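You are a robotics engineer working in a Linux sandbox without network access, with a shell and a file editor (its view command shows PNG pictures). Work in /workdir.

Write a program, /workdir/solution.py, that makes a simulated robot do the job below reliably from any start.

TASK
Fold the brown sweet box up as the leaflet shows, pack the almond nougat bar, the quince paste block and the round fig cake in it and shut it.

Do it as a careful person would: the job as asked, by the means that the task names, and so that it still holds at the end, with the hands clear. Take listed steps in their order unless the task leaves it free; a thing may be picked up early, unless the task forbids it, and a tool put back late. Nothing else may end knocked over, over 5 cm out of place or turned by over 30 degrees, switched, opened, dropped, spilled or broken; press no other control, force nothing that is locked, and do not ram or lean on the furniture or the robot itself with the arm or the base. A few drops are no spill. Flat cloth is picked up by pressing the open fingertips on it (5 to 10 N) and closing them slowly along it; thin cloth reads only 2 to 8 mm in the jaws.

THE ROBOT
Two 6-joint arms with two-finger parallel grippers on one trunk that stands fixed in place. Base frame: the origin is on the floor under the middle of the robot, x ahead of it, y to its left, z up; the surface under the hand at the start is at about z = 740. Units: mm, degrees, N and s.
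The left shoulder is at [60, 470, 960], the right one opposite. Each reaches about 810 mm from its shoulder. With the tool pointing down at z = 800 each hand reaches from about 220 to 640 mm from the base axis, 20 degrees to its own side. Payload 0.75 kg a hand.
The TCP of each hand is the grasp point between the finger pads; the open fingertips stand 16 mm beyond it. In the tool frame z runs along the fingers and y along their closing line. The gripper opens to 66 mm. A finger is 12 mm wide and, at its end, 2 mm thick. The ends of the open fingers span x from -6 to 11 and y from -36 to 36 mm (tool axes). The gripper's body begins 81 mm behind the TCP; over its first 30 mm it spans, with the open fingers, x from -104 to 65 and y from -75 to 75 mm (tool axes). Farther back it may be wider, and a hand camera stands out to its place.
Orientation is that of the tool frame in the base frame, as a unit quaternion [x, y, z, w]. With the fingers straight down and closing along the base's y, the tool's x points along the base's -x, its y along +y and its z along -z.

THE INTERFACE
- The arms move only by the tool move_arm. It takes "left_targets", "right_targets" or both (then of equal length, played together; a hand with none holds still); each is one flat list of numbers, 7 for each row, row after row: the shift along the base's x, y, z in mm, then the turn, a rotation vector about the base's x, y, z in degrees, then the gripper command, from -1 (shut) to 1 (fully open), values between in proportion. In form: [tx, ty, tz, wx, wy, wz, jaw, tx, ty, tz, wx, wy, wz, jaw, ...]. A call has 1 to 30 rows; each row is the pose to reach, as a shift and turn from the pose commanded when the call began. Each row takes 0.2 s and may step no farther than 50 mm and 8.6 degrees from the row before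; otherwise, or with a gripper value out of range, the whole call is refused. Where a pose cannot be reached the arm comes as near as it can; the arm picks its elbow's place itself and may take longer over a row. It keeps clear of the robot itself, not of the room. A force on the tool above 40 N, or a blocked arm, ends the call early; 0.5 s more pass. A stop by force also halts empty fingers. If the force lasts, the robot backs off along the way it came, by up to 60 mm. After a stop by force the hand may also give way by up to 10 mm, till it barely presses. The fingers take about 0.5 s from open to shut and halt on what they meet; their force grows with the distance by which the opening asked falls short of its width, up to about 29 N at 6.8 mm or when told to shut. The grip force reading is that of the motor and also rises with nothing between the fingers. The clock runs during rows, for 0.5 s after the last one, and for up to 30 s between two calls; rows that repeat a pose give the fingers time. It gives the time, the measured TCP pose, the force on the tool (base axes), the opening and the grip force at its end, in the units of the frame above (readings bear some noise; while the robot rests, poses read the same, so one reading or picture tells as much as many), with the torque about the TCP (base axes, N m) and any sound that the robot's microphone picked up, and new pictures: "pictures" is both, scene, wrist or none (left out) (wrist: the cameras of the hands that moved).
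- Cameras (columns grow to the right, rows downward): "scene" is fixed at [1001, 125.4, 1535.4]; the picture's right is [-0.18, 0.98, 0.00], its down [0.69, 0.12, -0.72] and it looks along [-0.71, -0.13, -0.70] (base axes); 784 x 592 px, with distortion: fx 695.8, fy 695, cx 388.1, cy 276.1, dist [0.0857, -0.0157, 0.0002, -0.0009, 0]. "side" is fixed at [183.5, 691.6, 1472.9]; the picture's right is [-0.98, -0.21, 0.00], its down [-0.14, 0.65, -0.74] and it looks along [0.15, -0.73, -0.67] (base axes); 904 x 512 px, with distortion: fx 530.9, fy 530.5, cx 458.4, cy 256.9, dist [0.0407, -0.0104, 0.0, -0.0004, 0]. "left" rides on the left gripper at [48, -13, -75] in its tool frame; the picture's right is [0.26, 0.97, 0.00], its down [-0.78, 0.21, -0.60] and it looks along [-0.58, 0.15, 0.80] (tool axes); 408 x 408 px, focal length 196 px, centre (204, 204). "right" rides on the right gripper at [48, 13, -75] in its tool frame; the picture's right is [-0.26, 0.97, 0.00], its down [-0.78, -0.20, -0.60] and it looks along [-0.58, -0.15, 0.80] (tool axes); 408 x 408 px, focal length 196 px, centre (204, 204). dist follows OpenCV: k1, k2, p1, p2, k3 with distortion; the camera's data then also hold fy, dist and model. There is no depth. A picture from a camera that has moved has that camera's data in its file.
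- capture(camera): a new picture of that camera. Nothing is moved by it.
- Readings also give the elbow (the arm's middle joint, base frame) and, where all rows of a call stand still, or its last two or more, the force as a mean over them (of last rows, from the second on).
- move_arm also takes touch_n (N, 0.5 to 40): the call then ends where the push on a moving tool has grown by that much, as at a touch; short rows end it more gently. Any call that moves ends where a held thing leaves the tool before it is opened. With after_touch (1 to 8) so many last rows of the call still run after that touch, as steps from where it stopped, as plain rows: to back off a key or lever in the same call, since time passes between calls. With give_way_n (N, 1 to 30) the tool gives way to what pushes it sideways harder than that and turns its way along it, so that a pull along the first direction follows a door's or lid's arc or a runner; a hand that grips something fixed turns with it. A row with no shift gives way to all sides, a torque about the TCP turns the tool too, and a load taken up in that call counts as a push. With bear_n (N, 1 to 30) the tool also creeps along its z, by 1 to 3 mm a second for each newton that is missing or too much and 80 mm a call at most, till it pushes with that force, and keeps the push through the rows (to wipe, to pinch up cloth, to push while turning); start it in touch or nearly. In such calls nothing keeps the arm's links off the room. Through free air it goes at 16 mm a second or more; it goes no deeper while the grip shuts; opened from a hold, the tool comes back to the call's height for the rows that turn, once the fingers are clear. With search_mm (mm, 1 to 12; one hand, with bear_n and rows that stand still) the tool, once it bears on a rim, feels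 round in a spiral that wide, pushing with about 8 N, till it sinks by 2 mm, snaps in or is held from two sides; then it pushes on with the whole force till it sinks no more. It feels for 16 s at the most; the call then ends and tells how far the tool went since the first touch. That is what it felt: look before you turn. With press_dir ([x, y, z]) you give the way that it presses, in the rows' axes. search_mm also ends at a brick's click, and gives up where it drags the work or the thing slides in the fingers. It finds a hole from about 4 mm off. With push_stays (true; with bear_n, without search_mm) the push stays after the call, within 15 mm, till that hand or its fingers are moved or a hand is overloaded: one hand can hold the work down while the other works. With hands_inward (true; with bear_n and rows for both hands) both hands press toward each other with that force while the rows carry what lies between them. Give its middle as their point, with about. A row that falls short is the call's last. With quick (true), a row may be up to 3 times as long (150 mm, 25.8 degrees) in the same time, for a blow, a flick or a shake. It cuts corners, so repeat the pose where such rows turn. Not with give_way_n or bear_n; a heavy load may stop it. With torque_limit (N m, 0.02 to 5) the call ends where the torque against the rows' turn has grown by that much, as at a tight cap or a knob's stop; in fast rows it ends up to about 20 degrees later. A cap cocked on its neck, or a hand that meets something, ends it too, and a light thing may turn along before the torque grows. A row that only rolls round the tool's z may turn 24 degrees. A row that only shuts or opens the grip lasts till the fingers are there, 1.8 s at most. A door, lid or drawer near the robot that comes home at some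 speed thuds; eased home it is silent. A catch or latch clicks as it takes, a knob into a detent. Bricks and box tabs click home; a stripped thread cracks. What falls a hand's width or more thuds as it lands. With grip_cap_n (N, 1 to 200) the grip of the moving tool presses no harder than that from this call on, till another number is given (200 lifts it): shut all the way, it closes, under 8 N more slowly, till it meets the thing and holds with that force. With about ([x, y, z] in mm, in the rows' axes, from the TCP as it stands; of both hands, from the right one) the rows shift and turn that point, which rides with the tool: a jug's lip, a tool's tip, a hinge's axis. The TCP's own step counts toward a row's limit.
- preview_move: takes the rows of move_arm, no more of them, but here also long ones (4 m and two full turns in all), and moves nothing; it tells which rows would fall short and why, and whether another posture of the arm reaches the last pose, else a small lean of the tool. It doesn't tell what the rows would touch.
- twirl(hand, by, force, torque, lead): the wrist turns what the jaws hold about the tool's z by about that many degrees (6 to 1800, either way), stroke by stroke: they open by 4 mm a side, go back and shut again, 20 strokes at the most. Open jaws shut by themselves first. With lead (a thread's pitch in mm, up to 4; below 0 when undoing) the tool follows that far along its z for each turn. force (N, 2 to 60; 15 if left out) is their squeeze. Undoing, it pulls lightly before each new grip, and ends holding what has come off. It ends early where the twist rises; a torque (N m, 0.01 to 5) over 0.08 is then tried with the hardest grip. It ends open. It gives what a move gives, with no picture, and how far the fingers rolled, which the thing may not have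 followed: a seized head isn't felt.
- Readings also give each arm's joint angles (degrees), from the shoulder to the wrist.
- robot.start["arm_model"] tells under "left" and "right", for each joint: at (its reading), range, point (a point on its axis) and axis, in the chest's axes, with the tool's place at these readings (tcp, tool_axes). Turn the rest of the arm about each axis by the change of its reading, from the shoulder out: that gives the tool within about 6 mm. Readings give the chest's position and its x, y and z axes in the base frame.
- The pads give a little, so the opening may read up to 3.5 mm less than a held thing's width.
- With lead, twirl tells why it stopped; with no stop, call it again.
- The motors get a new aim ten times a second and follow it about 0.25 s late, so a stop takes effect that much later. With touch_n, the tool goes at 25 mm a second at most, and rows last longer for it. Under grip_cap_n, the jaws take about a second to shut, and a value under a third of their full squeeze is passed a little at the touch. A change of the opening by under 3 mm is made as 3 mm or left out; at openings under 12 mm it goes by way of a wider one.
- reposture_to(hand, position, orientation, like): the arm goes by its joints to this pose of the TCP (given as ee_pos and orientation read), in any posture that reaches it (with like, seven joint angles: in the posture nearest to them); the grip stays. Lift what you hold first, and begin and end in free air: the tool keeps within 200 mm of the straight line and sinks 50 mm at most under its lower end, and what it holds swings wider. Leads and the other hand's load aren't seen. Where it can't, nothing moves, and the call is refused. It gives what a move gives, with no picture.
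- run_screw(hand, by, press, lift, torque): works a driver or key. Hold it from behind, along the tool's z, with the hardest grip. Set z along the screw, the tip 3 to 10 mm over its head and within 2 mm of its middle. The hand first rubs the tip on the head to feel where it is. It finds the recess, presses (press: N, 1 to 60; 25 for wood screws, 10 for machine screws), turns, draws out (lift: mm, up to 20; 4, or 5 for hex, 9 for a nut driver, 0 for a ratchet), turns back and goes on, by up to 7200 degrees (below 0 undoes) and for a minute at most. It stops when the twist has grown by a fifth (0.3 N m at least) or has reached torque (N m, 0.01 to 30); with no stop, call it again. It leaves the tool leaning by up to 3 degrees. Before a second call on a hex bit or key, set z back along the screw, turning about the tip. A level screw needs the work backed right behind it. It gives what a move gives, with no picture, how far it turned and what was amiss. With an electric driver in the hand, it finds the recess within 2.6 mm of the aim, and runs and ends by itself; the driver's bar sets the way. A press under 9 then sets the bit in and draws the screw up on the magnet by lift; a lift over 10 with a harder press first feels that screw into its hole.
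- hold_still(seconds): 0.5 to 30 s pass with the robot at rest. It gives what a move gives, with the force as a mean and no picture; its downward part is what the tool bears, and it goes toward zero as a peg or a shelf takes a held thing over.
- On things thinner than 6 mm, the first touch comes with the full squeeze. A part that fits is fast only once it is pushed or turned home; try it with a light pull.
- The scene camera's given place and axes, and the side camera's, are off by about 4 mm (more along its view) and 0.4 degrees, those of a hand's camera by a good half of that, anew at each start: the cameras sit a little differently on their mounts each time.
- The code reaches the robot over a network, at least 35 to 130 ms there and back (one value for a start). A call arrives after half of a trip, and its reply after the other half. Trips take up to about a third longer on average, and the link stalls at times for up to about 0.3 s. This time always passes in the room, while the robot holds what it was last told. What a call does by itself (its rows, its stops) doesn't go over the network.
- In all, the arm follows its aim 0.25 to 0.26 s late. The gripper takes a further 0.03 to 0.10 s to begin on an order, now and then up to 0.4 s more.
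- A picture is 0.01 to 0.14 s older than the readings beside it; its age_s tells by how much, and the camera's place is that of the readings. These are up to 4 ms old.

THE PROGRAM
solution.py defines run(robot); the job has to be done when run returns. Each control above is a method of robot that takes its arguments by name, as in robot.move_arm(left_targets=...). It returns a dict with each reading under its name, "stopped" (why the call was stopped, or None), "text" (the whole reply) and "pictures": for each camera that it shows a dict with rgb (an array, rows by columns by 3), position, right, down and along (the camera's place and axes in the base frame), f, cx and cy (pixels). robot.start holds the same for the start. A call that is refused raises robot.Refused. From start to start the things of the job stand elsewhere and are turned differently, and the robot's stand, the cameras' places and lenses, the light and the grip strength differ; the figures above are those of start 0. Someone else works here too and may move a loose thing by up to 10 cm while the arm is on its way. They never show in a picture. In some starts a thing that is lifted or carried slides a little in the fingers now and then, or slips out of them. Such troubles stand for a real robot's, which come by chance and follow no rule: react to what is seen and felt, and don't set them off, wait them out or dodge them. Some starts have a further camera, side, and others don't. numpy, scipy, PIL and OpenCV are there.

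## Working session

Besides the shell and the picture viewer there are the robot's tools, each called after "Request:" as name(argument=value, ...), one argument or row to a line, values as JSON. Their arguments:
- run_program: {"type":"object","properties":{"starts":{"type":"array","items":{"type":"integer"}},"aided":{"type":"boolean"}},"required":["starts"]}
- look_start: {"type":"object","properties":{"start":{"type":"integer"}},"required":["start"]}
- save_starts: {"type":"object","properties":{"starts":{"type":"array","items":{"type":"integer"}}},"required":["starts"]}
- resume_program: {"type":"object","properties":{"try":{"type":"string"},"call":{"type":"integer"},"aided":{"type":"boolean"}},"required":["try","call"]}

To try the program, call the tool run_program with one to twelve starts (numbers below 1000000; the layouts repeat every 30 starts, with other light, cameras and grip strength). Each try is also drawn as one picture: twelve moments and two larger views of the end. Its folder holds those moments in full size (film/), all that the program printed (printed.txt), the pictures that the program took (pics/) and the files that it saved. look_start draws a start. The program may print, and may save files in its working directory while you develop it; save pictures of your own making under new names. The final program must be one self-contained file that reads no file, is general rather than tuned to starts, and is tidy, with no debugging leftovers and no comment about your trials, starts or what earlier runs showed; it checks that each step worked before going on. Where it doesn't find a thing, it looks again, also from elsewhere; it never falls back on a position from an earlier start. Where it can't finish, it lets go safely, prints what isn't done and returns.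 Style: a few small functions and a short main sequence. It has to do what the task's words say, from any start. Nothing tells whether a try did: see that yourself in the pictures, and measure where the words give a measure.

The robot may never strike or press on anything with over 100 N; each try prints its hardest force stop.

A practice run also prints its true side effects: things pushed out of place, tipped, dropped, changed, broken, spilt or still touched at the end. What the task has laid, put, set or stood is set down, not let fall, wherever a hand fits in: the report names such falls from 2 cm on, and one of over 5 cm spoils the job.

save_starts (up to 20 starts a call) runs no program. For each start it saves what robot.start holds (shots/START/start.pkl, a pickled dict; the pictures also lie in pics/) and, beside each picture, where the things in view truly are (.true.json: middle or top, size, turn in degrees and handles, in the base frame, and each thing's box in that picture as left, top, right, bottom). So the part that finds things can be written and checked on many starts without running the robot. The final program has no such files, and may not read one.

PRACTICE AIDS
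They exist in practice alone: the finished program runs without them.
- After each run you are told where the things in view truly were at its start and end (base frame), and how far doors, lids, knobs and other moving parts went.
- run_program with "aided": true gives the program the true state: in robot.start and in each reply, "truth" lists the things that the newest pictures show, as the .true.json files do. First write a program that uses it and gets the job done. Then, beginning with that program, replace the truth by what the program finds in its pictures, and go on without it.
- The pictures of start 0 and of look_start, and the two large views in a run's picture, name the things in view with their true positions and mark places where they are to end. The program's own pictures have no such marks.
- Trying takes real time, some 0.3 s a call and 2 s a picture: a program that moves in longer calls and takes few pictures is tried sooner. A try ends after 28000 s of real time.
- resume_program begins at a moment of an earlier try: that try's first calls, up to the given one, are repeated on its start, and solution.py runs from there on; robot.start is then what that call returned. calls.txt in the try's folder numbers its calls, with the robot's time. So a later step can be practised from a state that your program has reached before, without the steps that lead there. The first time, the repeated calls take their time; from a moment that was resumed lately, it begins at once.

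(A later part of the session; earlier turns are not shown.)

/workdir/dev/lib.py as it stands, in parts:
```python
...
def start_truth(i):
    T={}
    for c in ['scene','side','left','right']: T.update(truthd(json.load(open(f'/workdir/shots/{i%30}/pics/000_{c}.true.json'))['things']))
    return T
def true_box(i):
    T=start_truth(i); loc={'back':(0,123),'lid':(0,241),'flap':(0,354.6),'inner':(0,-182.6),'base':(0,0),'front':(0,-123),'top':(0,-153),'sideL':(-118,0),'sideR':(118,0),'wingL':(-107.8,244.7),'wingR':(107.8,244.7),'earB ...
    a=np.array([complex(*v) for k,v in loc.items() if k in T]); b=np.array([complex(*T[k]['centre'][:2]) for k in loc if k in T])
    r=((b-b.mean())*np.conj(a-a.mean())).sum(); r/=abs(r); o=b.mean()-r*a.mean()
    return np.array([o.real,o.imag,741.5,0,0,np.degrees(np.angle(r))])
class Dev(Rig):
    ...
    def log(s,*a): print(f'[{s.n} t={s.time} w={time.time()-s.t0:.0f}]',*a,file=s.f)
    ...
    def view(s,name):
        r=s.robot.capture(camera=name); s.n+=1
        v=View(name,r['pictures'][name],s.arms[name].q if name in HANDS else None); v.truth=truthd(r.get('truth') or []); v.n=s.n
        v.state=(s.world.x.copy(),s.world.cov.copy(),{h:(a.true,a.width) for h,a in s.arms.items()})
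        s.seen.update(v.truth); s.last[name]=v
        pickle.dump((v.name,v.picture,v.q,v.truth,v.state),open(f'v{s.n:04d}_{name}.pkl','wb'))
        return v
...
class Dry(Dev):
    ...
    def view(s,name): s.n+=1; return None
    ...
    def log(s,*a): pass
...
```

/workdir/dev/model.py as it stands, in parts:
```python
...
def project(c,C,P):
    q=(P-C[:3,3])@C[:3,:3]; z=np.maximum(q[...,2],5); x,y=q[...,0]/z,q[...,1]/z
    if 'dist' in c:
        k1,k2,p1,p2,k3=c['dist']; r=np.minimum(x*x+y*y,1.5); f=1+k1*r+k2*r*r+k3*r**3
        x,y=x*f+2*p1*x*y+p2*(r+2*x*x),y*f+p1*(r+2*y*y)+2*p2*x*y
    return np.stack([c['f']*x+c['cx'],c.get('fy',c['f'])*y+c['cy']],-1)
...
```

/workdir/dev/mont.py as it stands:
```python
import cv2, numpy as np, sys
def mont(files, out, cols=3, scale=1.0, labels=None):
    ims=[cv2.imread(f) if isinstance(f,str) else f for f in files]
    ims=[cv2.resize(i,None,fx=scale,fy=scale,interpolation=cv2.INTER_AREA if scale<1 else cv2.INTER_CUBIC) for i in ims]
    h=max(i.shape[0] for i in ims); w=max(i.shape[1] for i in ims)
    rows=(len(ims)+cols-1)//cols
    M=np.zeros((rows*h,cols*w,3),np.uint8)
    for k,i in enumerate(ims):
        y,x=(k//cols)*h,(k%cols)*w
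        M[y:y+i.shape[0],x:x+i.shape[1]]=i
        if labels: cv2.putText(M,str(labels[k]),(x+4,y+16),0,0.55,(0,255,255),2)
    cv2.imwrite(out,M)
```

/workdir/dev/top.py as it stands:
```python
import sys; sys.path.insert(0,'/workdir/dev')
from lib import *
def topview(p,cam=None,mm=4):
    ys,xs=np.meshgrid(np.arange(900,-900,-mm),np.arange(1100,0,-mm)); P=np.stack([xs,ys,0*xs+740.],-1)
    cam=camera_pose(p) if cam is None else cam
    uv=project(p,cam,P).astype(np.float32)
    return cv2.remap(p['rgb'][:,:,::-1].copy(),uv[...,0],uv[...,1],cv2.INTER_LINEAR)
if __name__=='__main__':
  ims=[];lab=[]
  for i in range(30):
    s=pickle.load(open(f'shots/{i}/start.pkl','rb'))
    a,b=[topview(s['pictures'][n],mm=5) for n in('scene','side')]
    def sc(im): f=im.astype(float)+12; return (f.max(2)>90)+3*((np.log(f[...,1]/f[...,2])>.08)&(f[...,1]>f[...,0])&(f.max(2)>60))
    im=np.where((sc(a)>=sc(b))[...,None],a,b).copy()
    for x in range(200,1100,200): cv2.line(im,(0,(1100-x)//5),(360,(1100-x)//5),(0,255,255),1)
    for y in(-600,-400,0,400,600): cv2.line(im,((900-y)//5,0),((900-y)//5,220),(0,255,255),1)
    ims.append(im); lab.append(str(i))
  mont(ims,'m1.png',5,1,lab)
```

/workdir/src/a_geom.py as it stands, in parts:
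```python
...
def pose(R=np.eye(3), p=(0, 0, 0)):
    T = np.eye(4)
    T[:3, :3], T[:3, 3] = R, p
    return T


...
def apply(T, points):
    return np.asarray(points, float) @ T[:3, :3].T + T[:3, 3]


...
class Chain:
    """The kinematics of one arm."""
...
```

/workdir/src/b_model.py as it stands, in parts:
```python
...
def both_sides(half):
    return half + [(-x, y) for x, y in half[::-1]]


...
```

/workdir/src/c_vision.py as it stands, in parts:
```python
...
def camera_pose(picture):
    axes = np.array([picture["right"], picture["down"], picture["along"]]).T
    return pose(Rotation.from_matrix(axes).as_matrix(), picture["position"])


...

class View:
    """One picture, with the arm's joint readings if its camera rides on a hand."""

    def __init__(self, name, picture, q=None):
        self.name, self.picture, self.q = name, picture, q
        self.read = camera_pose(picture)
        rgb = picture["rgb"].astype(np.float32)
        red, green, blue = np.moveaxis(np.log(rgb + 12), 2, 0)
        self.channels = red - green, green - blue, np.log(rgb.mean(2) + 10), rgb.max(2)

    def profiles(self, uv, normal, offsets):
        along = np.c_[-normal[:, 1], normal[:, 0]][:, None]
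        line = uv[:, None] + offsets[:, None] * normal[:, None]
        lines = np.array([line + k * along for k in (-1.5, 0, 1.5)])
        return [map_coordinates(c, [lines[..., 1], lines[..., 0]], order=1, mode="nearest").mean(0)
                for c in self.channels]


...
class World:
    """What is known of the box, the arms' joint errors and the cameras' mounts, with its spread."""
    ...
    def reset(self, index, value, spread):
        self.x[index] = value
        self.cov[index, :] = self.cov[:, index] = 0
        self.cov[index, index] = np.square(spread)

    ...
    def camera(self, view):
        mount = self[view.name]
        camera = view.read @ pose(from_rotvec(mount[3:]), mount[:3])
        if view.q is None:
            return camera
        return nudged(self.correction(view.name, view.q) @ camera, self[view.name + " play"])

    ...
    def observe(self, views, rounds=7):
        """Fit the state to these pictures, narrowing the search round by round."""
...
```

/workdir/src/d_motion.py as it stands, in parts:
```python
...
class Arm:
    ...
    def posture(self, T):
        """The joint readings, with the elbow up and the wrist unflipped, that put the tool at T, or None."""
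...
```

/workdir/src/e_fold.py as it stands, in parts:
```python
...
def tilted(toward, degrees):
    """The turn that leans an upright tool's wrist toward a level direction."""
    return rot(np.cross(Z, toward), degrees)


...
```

```bash
cd /workdir; sed -i "s#shots/{i%30}/pics#shots/{i if i<70 else i%30}/pics#" dev/lib.py; python - <<'E'
import sys; sys.path.insert(0,'dev')
from lib import *
print(json.dumps({k:v for k,v in start_truth(0).items() if 'leaf' in k or 'nougat' in k or 'fig' in k or 'quince' in k}))
for i in range(30):
    T=start_truth(i); U=start_truth(i+30); b=true_box(i); s=pickle.load(open(f'shots/{i}/start.pkl','rb')); s2=pickle.load(open(f'shots/{i+30}/start.pkl','rb'))
    o=[]
    for n in('almond nougat bar','quince paste block','round fig cake','sweet box leaflet'):
        t=T.get(n) or U.get(n)
        if t: c=np.array(t['centre']); o.append(f"{c[0]:.0f},{c[1]:.0f}/{t['yaw']:.0f} r{np.hypot(c[0]-60,abs(c[1])-470):.0f}")
        else: o.append('-')
    print(i,b[[0,1,5]].round(),'d',(true_box(i+30)-b)[[0,1,5]].round(),o,np.round(np.linalg.norm(np.array(s['pictures']['scene']['position'])-s2['pictures']['scene']['position'])))
E
python dev/top.py
```

```text
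{"almond nougat bar": {"name": "almond nougat bar", "centre": [261.0, -377.0, 750.0], "size": [115.0, 42.0, 20.0], "yaw": -141.0, "tilt": 0, "foot_top_z": [740.0, 760.0], "box": [155, 0, 241, 67]}, "quince paste block": {"name": "quince paste block", "centre": [409.0, -382.0, 751.0], "size": [75.0, 48.0, 22.0], "yaw": -111.0, "tilt": 0, "foot_top_z": [740.0, 762.0], "box": [191, 113, 238, 151]}, "round fig cake": {"name": "round fig cake", "centre": [471.0, 348.0, 751.0], "size": [54.0, 54.0, 22.0], "yaw": 112.0, "tilt": 0, "foot_top_z": [740.0, 762.0]}}
0 [370. -94.  21.] d [-0. -0. -0.] ['261,-377/-141 r221', '409,-382/-111 r360', '471,348/112 r429', '-'] 964.0
1 [349. -60.  33.] d [0. 0. 0.] ['299,-426/-89 r243', '528,-368/-9 r479', '339,373/-82 r295', '-'] 446.0
2 [344. -84.  18.] d [ 0. -0. -0.] ['308,-445/-64 r249', '460,-530/-109 r404', '426,467/80 r366', '-'] 1160.0
3 [395. -99.  28.] d [-0.  0. -0.] ['228,-322/173 r224', '313,-458/77 r253', '386,429/-74 r329', '-'] 1026.0
4 [ 376. -193.   -6.] d [-0.  0.  0.] ['474,-477/130 r414', '321,-458/140 r261', '378,326/179 r349', '-'] 1290.0
5 [413. -74.  30.] d [ 0. -0.  0.] ['388,-320/37 r361', '673,-253/159 r650', '394,382/34 r345', '-'] 239.0
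6 [371.   5.  18.] d [-0. -0. -0.] ['253,-414/-140 r201', '533,-410/126 r477', '490,460/-57 r430', '-'] 1295.0
7 [ 342. -158.    9.] d [-0.  0.  0.] ['503,-428/130 r445', '390,-574/-63 r346', '659,297/19 r623', '-'] 1277.0
8 [ 446. -137.   31.] d [-0. -0. -0.] ['509,-474/-123 r449', '764,-363/-128 r712', '430,379/-171 r381', '-'] 413.0
9 [445.  35. 155.] d [0. 0. 0.] ['319,-450/106 r260', '468,-480/-117 r408', '516,361/-169 r469', '-'] 644.0
10 [ 466. -164.    3.] d [-0. -0. -0.] ['516,-417/-2 r459', '451,-516/177 r394', '618,276/117 r591', '-'] 353.0
11 [433. -39.  29.] d [0. 0. 0.] ['421,-295/148 r401', '658,-247/0 r638', '476,491/-137 r417', '-'] 1836.0
12 [450. -44.   4.] d [ 0. -0. -0.] ['362,-454/88 r302', '580,-291/45 r550', '349,408/70 r296', '-'] 1038.0
13 [ 416. -107.    4.] d [ 0. -0. -0.] ['281,-367/142 r244', '426,-416/15 r370', '516,389/-10 r463', '-'] 1342.0
14 [473. -37.   5.] d [-0. -0.  0.] ['507,-387/5 r455', '490,-277/175 r471', '459,424/-123 r402', '-'] 103.0
15 [432. -50.  25.] d [0. 0. 0.] ['422,-521/8 r366', '643,-291/7 r610', '301,453/123 r242', '-'] 1705.0
16 [ 312. -122.   17.] d [ 0. -0. -0.] ['267,-412/131 r215', '306,-543/-88 r257', '437,283/31 r421', '-'] 988.0
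17 [ 440. -121.   -9.] d [-0. -0. -0.] ['538,-438/111 r479', '650,-253/44 r629', '446,367/61 r400', '-'] 342.0
18 [427. -81.   3.] d [-0.  0.  0.] ['337,-318/160 r316', '574,-384/12 r521', '483,401/89 r429', '-'] 309.0
19 [ 404. -196.   -3.] d [0. 0. 0.] ['308,-535/-124 r256', '447,-585/-19 r404', '399,275/48 r391', '-'] 1878.0
20 [409. -35.  10.] d [ 0.  0. -0.] ['432,-392/-83 r380', '612,-188/-129 r620', '505,531/71 r449', '-'] 1665.0
21 [418.  -1.  -4.] d [-0. -0.  0.] ['517,-385/-14 r465', '371,-318/105 r346', '506,466/-151 r446', '-'] 136.0
22 [434. -90. -10.] d [-0. -0.  0.] ['310,-455/158 r250', '544,-479/46 r484', '650,310/-161 r611', '-'] 1067.0
23 [438. -31.  22.] d [-0. -0. -0.] ['489,-357/108 r444', '618,-396/-47 r563', '546,406/-28 r490', '-'] 1562.0
24 [ 420. -120.   16.] d [-0. -0. -0.] ['293,-434/-43 r236', '531,-468/-63 r471', '497,317/-134 r463', '-'] 1374.0
25 [428. -77.  43.] d [ 0. -0.  0.] ['350,-329/-170 r322', '608,-306/27 r572', '484,477/124 r424', '-'] 1708.0
26 [438. -43.  -5.] d [ 0.  0. -0.] ['271,-452/-89 r212', '284,-319/-121 r270', '538,402/-118 r483', '716,-145/-105 r732'] 368.0
27 [388. -78.   5.] d [0. 0. 0.] ['407,-415/-141 r351', '594,-286/46 r565', '318,377/-48 r274', '-'] 2005.0
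28 [452. -27.   5.] d [-0.  0. -0.] ['391,-394/144 r340', '564,-326/147 r524', '292,396/-116 r244', '-'] 362.0
29 [391. -95.  30.] d [-0. -0.  0.] ['660,-283/93 r628', '381,-340/142 r346', '481,398/-17 r427', '-'] 1468.0
```

View /workdir/m1.png

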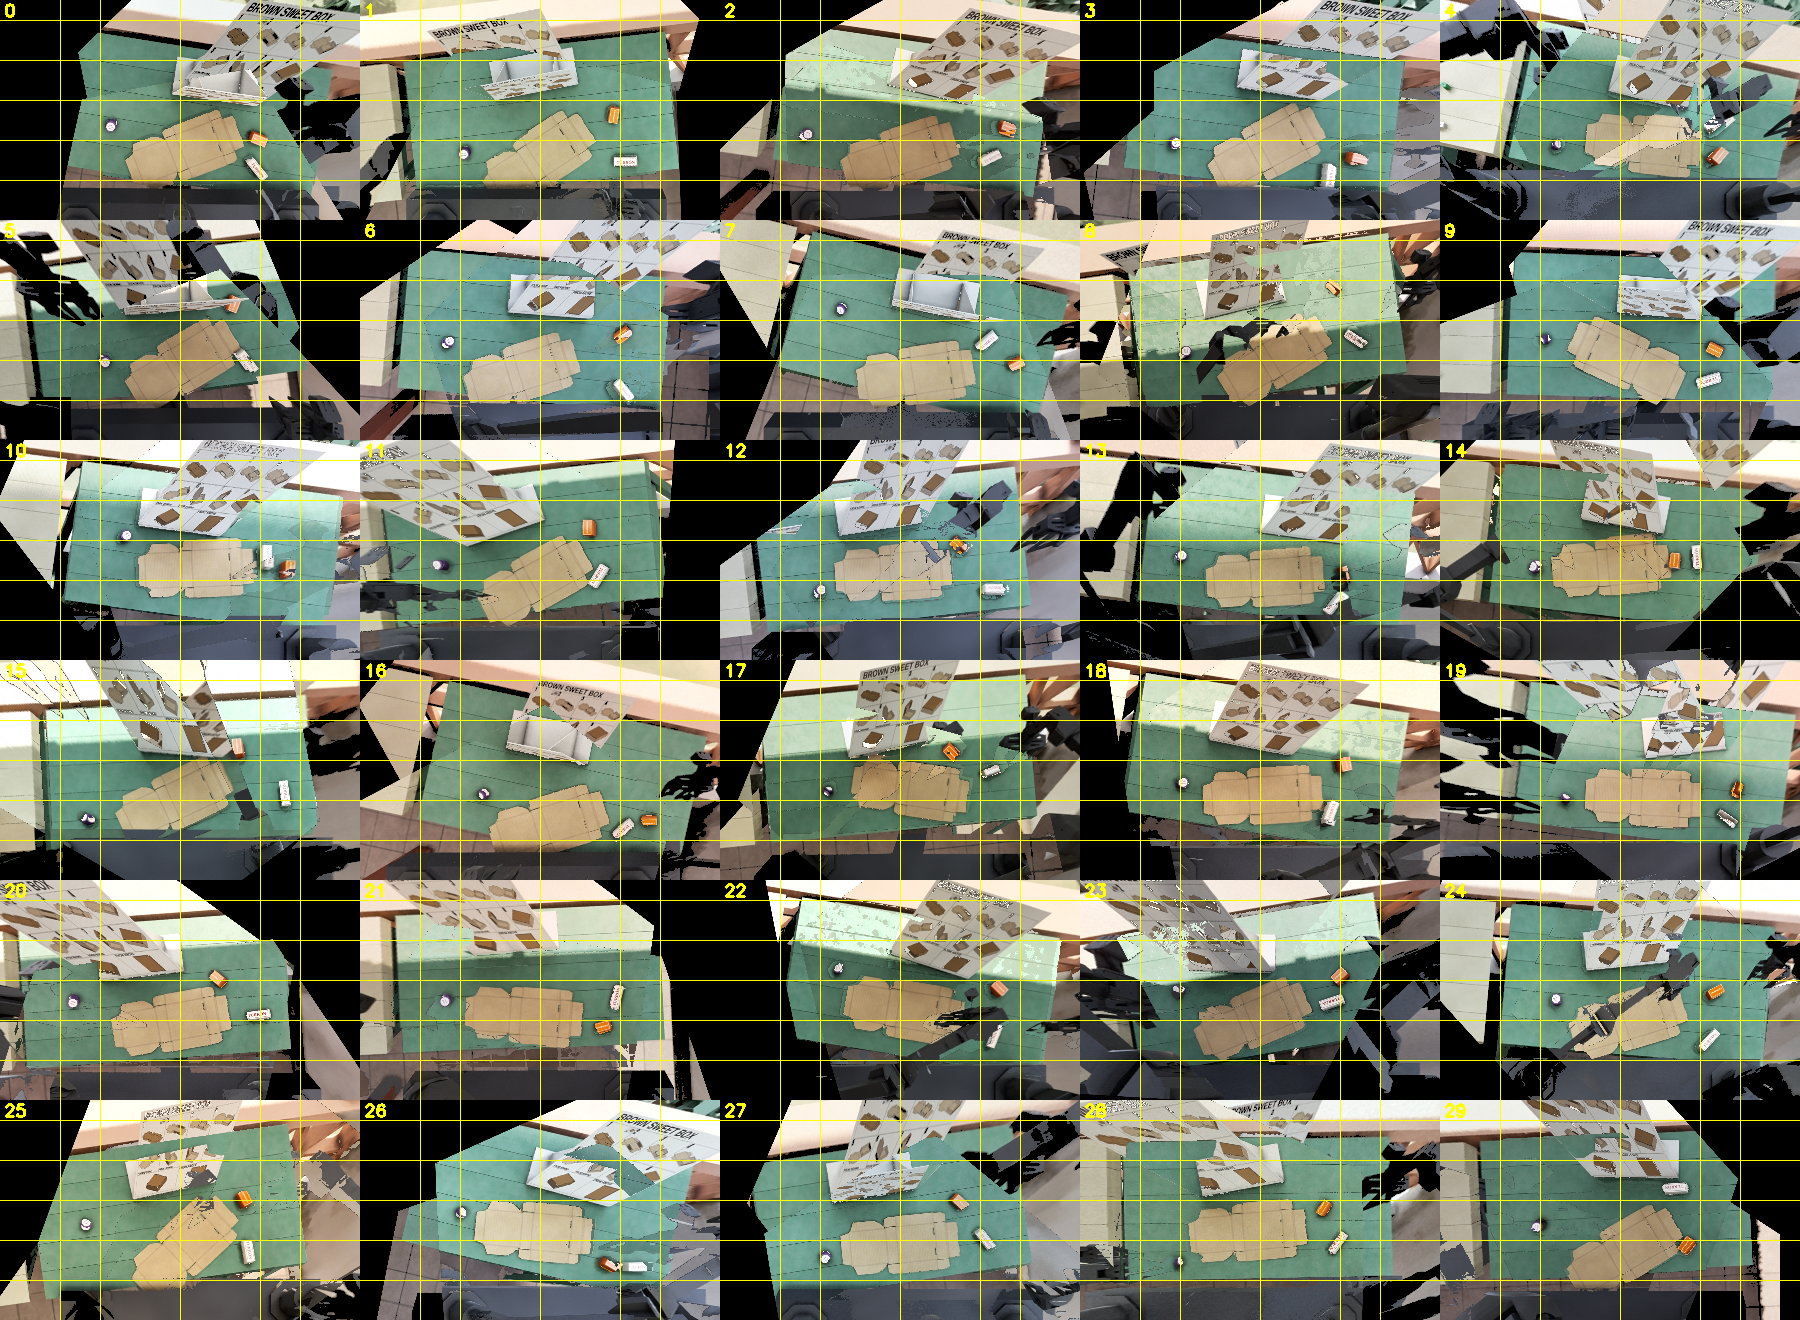

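```bash
cd /workdir; cat > dev/col.py <<'E'
import sys; sys.path.insert(0,'/workdir/dev')
from lib import *
W=620
ims=[np.full((W,W,3),255,np.uint8) for _ in range(3)]
cols={'almond nougat bar':(0,0,0),'quince paste block':(0,0,255),'round fig cake':(200,0,200),'card':(0,160,220),'table':(0,170,0)}
rng=np.random.default_rng(0); pts=[]
for i in range(70):
    s=pickle.load(open(f'shots/{i}/start.pkl','rb')); T=start_truth(i); b=true_box(i)
    for n,p in s['pictures'].items():
        cam=camera_pose(p)
        for k,c in cols.items():
            if k=='card': P=apply(pose(rot(Z,b[5]),b[:3]),rng.uniform([-80,-200,1],[80,370,1],(40,3)))
            elif k=='table': P=rng.uniform([330,-560,740],[600,520,740],(60,3)); P=P[np.abs(apply(inv(pose(rot(Z,b[5]),b[:3])),P)-[0,80,0]).__gt__([150,300,9]).any(1)]; P=P[[all(np.linalg.norm(x-T[m]['centre'])>90 for m in list(cols)[:3]) for x in P]]
            else:
                t=T[k]; h=np.array(t['size'])/2-4; L=rng.uniform(-h,h,(40,3)); L[:,2]=h[2]+4
                if 'fig' in k: L[:,:2]*=25/np.linalg.norm(L[:,:2],axis=1)[:,None]; L[:,2]-=3
                P=apply(pose(rot(Z,t['yaw']),t['centre']),L)
            uv=project(p,cam,P).round().astype(int); ok=(uv>=0).all(1)&(uv<p['rgb'].shape[1::-1]).all(1)
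            if n in HANDS: continue
            for r,g,bl in p['rgb'][uv[ok,1],uv[ok,0]].astype(float): pts.append((np.log((r+12)/(g+12)),np.log((g+12)/(bl+12)),max(r,g,bl),c))
for j in rng.permutation(len(pts)):
    a,b,v,c=pts[j]
    for im,(x,y) in zip(ims,[(a,b),(a,v/110-1.2),(b,v/110-1.2)]):
        u,w=int(W/2+x*250),int(W/2-y*250)
        if 0<=u<W and 0<=w<W: im[w,u]=c
for im in ims:
    for t in np.arange(-1.2,1.3,.2):
        u=int(W/2+t*250); cv2.line(im,(u,0),(u,8),0,1); cv2.line(im,(0,u),(8,u),0,1); im[::6,u]=150; im[u,::6]=150
    im[W//2]=120; im[:,W//2]=120
mont(ims,'m1.png',3,1,['a,b','a,v','b,v'])
E
python dev/col.py
```

```text
(no output)
```

View /workdir/m1.png

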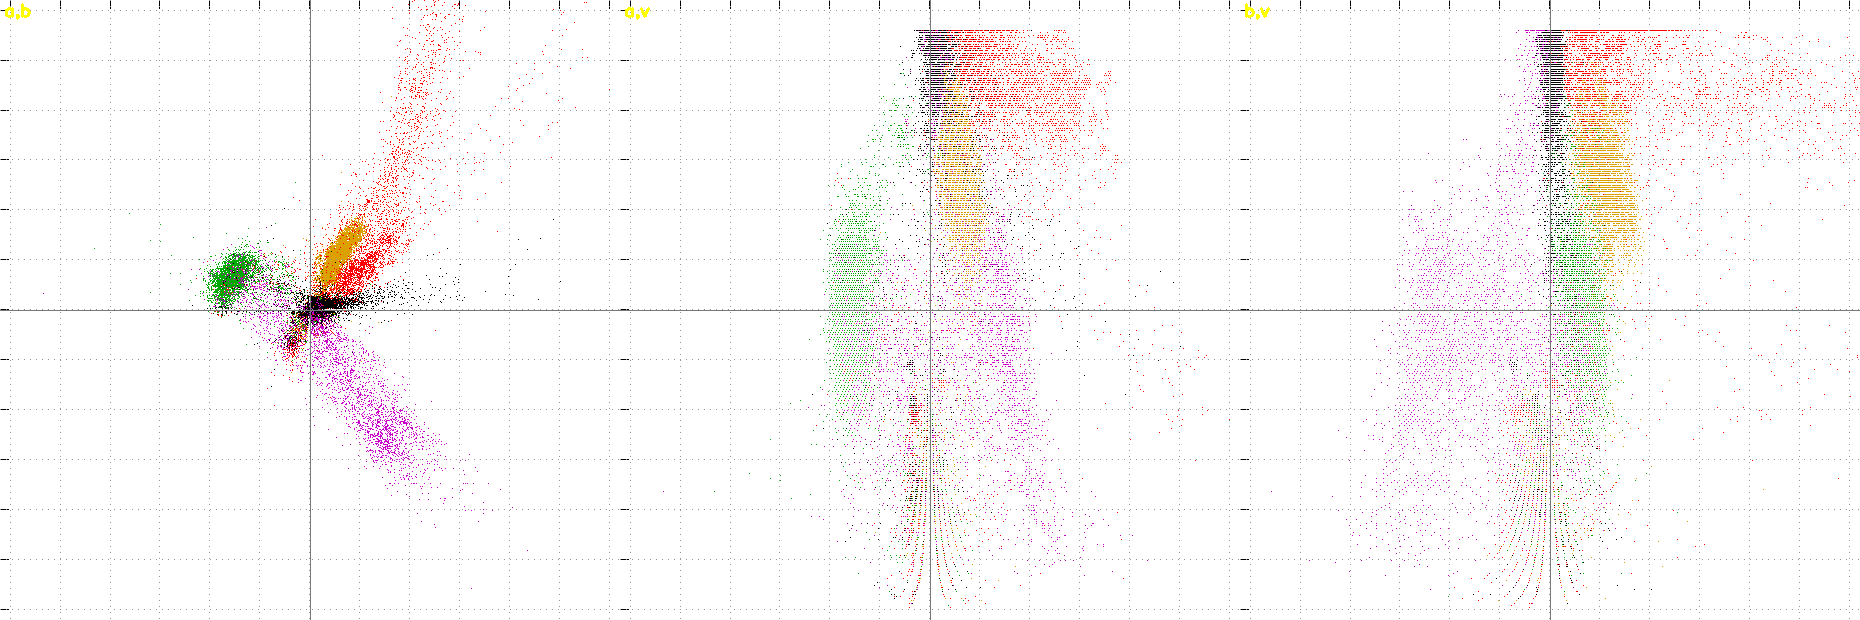

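```bash
cd /workdir; python - <<'E'
s=open('src/c_vision.py').read()
s=s.replace('''class View:
    """One picture''','''UNKNOWN, GREEN, BROWN, WHITE, ORANGE, PURPLE = range(6)


def colour_classes(red, yellow, value):
    """The colour of each pixel, from the logarithms of red over green and of green over blue."""
    warm = (yellow > 0.075) & (red > 0.01)
    rules = {
        UNKNOWN: value < 40,
        GREEN: (red < -0.04) & (yellow > -0.03) & (yellow - red > 0.13),
        PURPLE: (red > 0.05) & (yellow < -0.15),
        WHITE: (np.abs(yellow) <= 0.075) & (value > 140),
        ORANGE: warm & (red > 0.08) & ((yellow < 1.25 * red) | (red > 0.27)) & (value + 200 * red > 200),
        BROWN: warm & (yellow > red),
    }
    return np.select(list(rules.values()), list(rules)).astype(np.uint8)


class View:
    """One picture''')
s=s.replace('''np.log(rgb.mean(2) + 10), rgb.max(2)
''','''np.log(rgb.mean(2) + 10), rgb.max(2)
        self.colours = colour_classes(*(cv2.GaussianBlur(self.channels[k], (0, 0), 0.7) for k in (0, 1, 3)))
''')
s=s.rstrip('\n')+'''

    def overhead(self, view, middle, reach, mm):
        """The colours that a view shows on a level square round a point; rows go along x, columns along y."""
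        steps = np.arange(-(reach // mm), reach // mm + 1) * mm
        grid = middle + np.stack(np.meshgrid(steps, steps, [0], indexing="ij"), -1)[:, :, 0]
        uv = project(view.picture, self.camera(view), grid).astype(np.float32)
        return cv2.remap(view.colours, np.clip(uv, -9, 9999), None, cv2.INTER_NEAREST)

    def match(self, views, parts, likes, middle, reach, yaws, mm):
        """Where near a point a thing's outline fits best: its place, its yaw, and the fit in the best view (1 at most).

        The thing is made of convex parts, and `likes` tells how much each colour speaks for it.
        """
        size = np.linalg.norm(np.vstack(parts), axis=1).max()
        rim, half = int((8 + size / 16) / mm), int((1.15 * size + 30) / mm)
        maps = [np.float32(likes)[self.overhead(view, middle, reach + half * mm, mm)] for view in views]
        eyes, best = [self.camera(view)[:3, 3] - middle for view in views], (-np.inf,)
        for yaw in yaws:
            fits = []
            for eye, evidence in zip(eyes, maps):
                inside = np.zeros((2 * half + 1,) * 2, np.float32)
                for part in parts:
                    rays = part @ rot(Z, yaw).T - eye
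                    flat = (eye - rays * eye[2] / rays[:, 2:])[:, 1::-1] / mm + half
                    cv2.fillConvexPoly(inside, cv2.convexHull(np.int32(np.round(16 * flat))), 1, shift=4)
                around = cv2.dilate(inside, cv2.getStructuringElement(cv2.MORPH_ELLIPSE, (2 * rim + 1,) * 2)) - inside
                shape = inside / inside.sum() - around / max(around.sum(), 1)
                fits.append(cv2.matchTemplate(evidence, shape / 2, cv2.TM_CCORR))
            total = cv2.GaussianBlur(sum(fits), (0, 0), 1)
            cell = np.unravel_index(total.argmax(), total.shape)
            if total[cell] > best[0]:
                best = total[cell], middle + [*(np.array(cell) - reach // mm) * mm, 0], yaw, max(fit[cell] for fit in fits)
        return best[1:]


'''
open('src/c_vision.py','w').write(s)
E
cat > dev/t_find.py <<'E'
import sys; sys.path.insert(0,'/workdir/dev')
from lib import *
def prism(outline,h): return [np.array([(x,y,z) for x,y in outline for z in(-h/2,h/2)],float)]
S={'almond nougat bar':(prism(both_sides([(57.5,-21),(57.5,21)]),20),[0,-1,-1,1,-1,-1],180),'quince paste block':(prism(both_sides([(37.5,-24),(37.5,24)]),22),[0,-1,-1,0,1,-1],180),'round fig cake':(prism([(27*np.cos(a),27*np.sin(a)) for a in np.arange(16)*np.pi/8],22),[0,-1,-1,.3,-1,1.5],1)}
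cams=sys.argv[1].split(','); t0=time.time(); R={k:[] for k in list(S)+['blank']}
for i in range(70):
    s=pickle.load(open(f'shots/{i}/start.pkl','rb')); T=start_truth(i); b=true_box(i)
    w=World({h:Chain(s,h) for h in HANDS}); V=[View(n,s['pictures'][n]) for n in cams]
    parts=[np.c_[p[3],np.zeros(len(p[3]))]-[0,82,0] for p in PANELS.values()]
    c,yaw,f=w.match(V,parts,[0,-1,1,-.5,0,-1],np.array([450,0,743.]),350,range(0,360,5),8)
    o=c-rot(Z,yaw)@[0,82,0]; e=np.linalg.norm((o-b[:3])[:2]); ey=(yaw-b[5]+180)%360-180
    w.reset(w.part['box'],[*o[:2],741.5,0,0,yaw],[8,8,.3,.05,.05,2.5]); w.observe(V); d=(w['box']-b+180)%360-180
    R['blank'].append((i,f,e,ey,np.hypot(*d[:2]),d[5]))
    for k,(parts,likes,sym) in S.items():
        c,yaw,f0=w.match(V,parts,likes,np.array([450,0,751.]),720,range(0,sym,15),5)
        c,yaw,f=w.match(V,parts,likes,c,20,range(0,sym,5),2)
        R[k].append((i,f,np.linalg.norm((c-T[k]['centre'])[:2]),(yaw-T[k]['yaw']+90)%180-90 if sym>1 else 0,f0))
for k,r in R.items():
    r=np.array(r); bad=(r[:,2]>22)|(np.abs(r[:,3])>15)
    print(k,'fit pct',np.percentile(r[~bad,1]*100,[0,5,20,50]),'err',np.percentile(np.abs(r[~bad,2:]),[50,100],axis=0).T.tolist() and np.percentile(np.abs(r[~bad,2:]),[50,100],axis=0).T.ravel(),'bad',[(int(x[0]),round(float(x[1]),2),round(x[2]),round(x[3])) for x in r[bad]])
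print(time.time()-t0)
E
python dev/t_find.py scene,side & python dev/t_find.py scene > /tmp/o2; wait; cat /tmp/o2
```

```text
almond nougat bar fit pct [56.6 69.9 80.4 86.2] err [ 4.1 13.4  1.   3.   0.8  0.9] bad [(4, 0.49, 532, -70), (9, 0.47, 406, -21), (13, 0.47, 483, -62), (22, 0.65, 704, 2), (33, 0.41, 607, 62), (63, 0.52, 498, 22)]
quince paste block fit pct [40.  62.9 70.4 76.6] err [ 4.  12.6  2.   9.   0.7  0.8] bad [(8, 0.41, 755, 48), (45, 0.34, 334, 3), (50, 0.38, 277, 49)]
round fig cake fit pct [53.8 66.9 77.5 82.5] err [ 4.2 13.9  0.   0.   0.7  0.8] bad [(59, 0.38, 737, 0), (68, 0.4, 880, 0)]
blank fit pct [55.2 65.6 75.7 80.8] err [ 6.9 14.7  1.3  3.2  3.6 12.7  0.1  0.6] bad []
92.00231671333313
almond nougat bar fit pct [49.5 62.5 71.1 82.2] err [ 5.4 19.1  1.  10.   0.7  0.9] bad [(4, 0.52, 522, -60), (8, 0.67, 798, -57), (10, 0.57, 268, -53), (13, 0.62, 348, -17), (22, 0.69, 712, -8), (30, 0.64, 355, 86), (33, 0.5, 477, 62), (37, 0.47, 611, -50), (43, 0.52, 416, 28), (50, 0.6, 849, -87), (62, 0.63, 321, 4), (63, 0.58, 660, 27), (64, 0.61, 581, 35), (67, 0.64, 524, 40)]
quince paste block fit pct [39.6 50.7 63.1 71.2] err [ 6.  21.2  2.   9.   0.7  0.8] bad [(6, 0.3, 272, -76), (8, 0.46, 415, 43), (10, 0.31, 391, -47), (12, 0.38, 429, -35), (17, 0.39, 29, -84), (30, 0.3, 614, 36), (32, 0.31, 192, 49), (34, 0.35, 671, -55), (45, 0.34, 304, -2), (47, 0.31, 404, -29), (64, 0.33, 665, -65), (67, 0.55, 570, -2), (69, 0.31, 185, 62)]
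round fig cake fit pct [37.3 53.7 69.2 80.6] err [ 6.3 21.9  0.   0.   0.6  0.7] bad [(21, 0.38, 862, 0), (29, 0.35, 740, 0), (54, 0.31, 235, 0)]
blank fit pct [54.7 59.6 69.7 78.8] err [10.  20.9  1.3  3.2  5.8 20.6  0.2  0.7] bad []
68.55910158157349
```

```bash
cd /workdir
cat runs/024_start19/solution.py; sed -n 3,14p runs/021_start19/solution.py; sed -n 3,16p runs/023_start19/solution.py; grep SNAP runs/021_start19/log.txt | head -5 | cut -c1-200; python - <<'E'
import sys; sys.path.insert(0,'dev')
from lib import *
class Rb: start=pickle.load(open('shots/8/start.pkl','rb'))
g=Rig(Rb); a=g.arms['right']; print(a.chain.limits.T)
for lean in(0,10,20,30,40,50):
    print(lean,[max([r for r in range(400,900,4) if a.posture(pose(tilted(-X,lean)@DOWN,[60+r,-470,z])) is not None]) for z in(760,830)],end=' ')
E
```

```text
import sys; sys.path.insert(0,'/workdir/dev')
from lib import *
def main(g):
    j=Job(g); F,H=j.fronter,j.lidder
    j.hold(H,0,125,20)
    for side in(-1,1):
        at=j.pad(np.array([91.5*side,-55,0]),side*X,-Y)
        j.travel({F:at(60,46)})
        for b,f,t in((154,14,5),):
            j.work(F,[at(a,46,0,np.interp(a,[120,b],[2,f])) for a in np.linspace(80,b,7)],speed=8)
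            g.wait(t); g.snap(f'held {t}',F.hand)
            j.work(F,[at(a,44) for a in np.linspace(b-15,65,6)],speed=10); g.snap('rest',F.hand)
        g.world.expect(**{j.name('side',side):(88,5),j.name('earF',side):(-15,8),j.name('earB',side):(-15,8)})
    j.look(F); g.mark('sides')
    for side in(1,-1): j.ear(F,side,-1)
    j.hold(F,0,-150,15)
    for side in(1,-1): j.ear(H,side,1)
    j.look(H); g.mark('ears')
    j.hold(H,5,140,22)
    j.front_wall(); j.look(F); g.mark('front')
    for side in(1,-1): j.straighten(side); g.snap('straight',F.hand)
    g.mark('straight')
    j.inner_wall()
    g.snap('end','scene','side',F.hand); g.mark('inner')
P='/workdir/runs/021_start19/mid.pkl'
def run(robot): guard(robot,main,P)
if __name__=='__main__': dry(main,19,P)
def main(g):
    j=Job(g); F,H=j.fronter,j.lidder; g.world.expect(sideR=(0,.1))
    spots={F:(0,-150),H:(0,200)}
    j.slide(370,-100,0,spots)
    j.side_wall(1); g.mark('far')
    j.slide(430,-60,0,spots)
    j.side_wall(-1); g.mark('near')
    j.slide(385,0,0,spots); g.mark('mid')
    j.hold(H,0,125,15)
    for side in(1,-1): j.ear(F,side,-1)
    j.look(F); g.mark('earsF')
    j.hold(F,0,-150,15)
def main(g):
    j=Job(g); F,H=j.fronter,j.lidder
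    j.hold(H,0,125)
    for side,tests in((-1,((150,6,3),(160,10,3),(170,15,3),(170,15,15),(175,22,3))),(1,((175,15,.5),(175,15,3),(175,15,3)))):
        at=j.pad(np.array([91.5*side,-55,0]),side*X,-Y)
        j.travel({F:at(60,46)})
        for b,f,t in tests:
            j.work(F,[at(a,44,0,np.interp(a,[120,b],[2,f])) for a in np.linspace(80,b,7)],speed=8)
            g.snap(f'bend {b} {f}',F.hand); g.wait(t); g.snap(f'held {t}',F.hand)
            j.work(F,[at(a,44) for a in np.linspace(b-15,65,6)],speed=10); g.snap('rest',F.hand)
    j.park(F); g.mark('sides')
P='/workdir/runs/021_start19/mid.pkl'
def run(robot): guard(robot,main,P)
if __name__=='__main__': dry(main,19,P)
[61 t=104.8 w=42] SNAP raised [368.0, -102.0, 741.0] -2.0 0 {'sideR': 51.0}
[64 t=108.4 w=53] SNAP bent [368.0, -102.0, 741.0] -2.0 0 {'sideR': 133.1}
[83 t=144.4 w=105] SNAP raised [414.0, -61.0, 741.0] -1.0 0 {'sideL': 55.1, 'sideR': 74.7}
[86 t=148.0 w=116] SNAP bent [414.0, -61.0, 741.0] -1.0 0 {'sideL': 140.5, 'sideR': 74.7, 'earFL': -12.2, 'earBL': -12.1}
[104 t=181.7 w=169] SNAP ear [380.0, -5.0, 741.0] -1.0 0 {'earFR': 134.0, 'sideR': 77.1, 'earBL': -0.8, 'sideL': 79.4}
[[-175. -104.    2. -175. -105. -175.]
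 [ 175.   70.  178.  175.  126.  175.]]
0 [596, 600] 10 [632, 636] 20 [664, 668] 30 [692, 700] 40 [712, 728] 50 [728, 748] 
```

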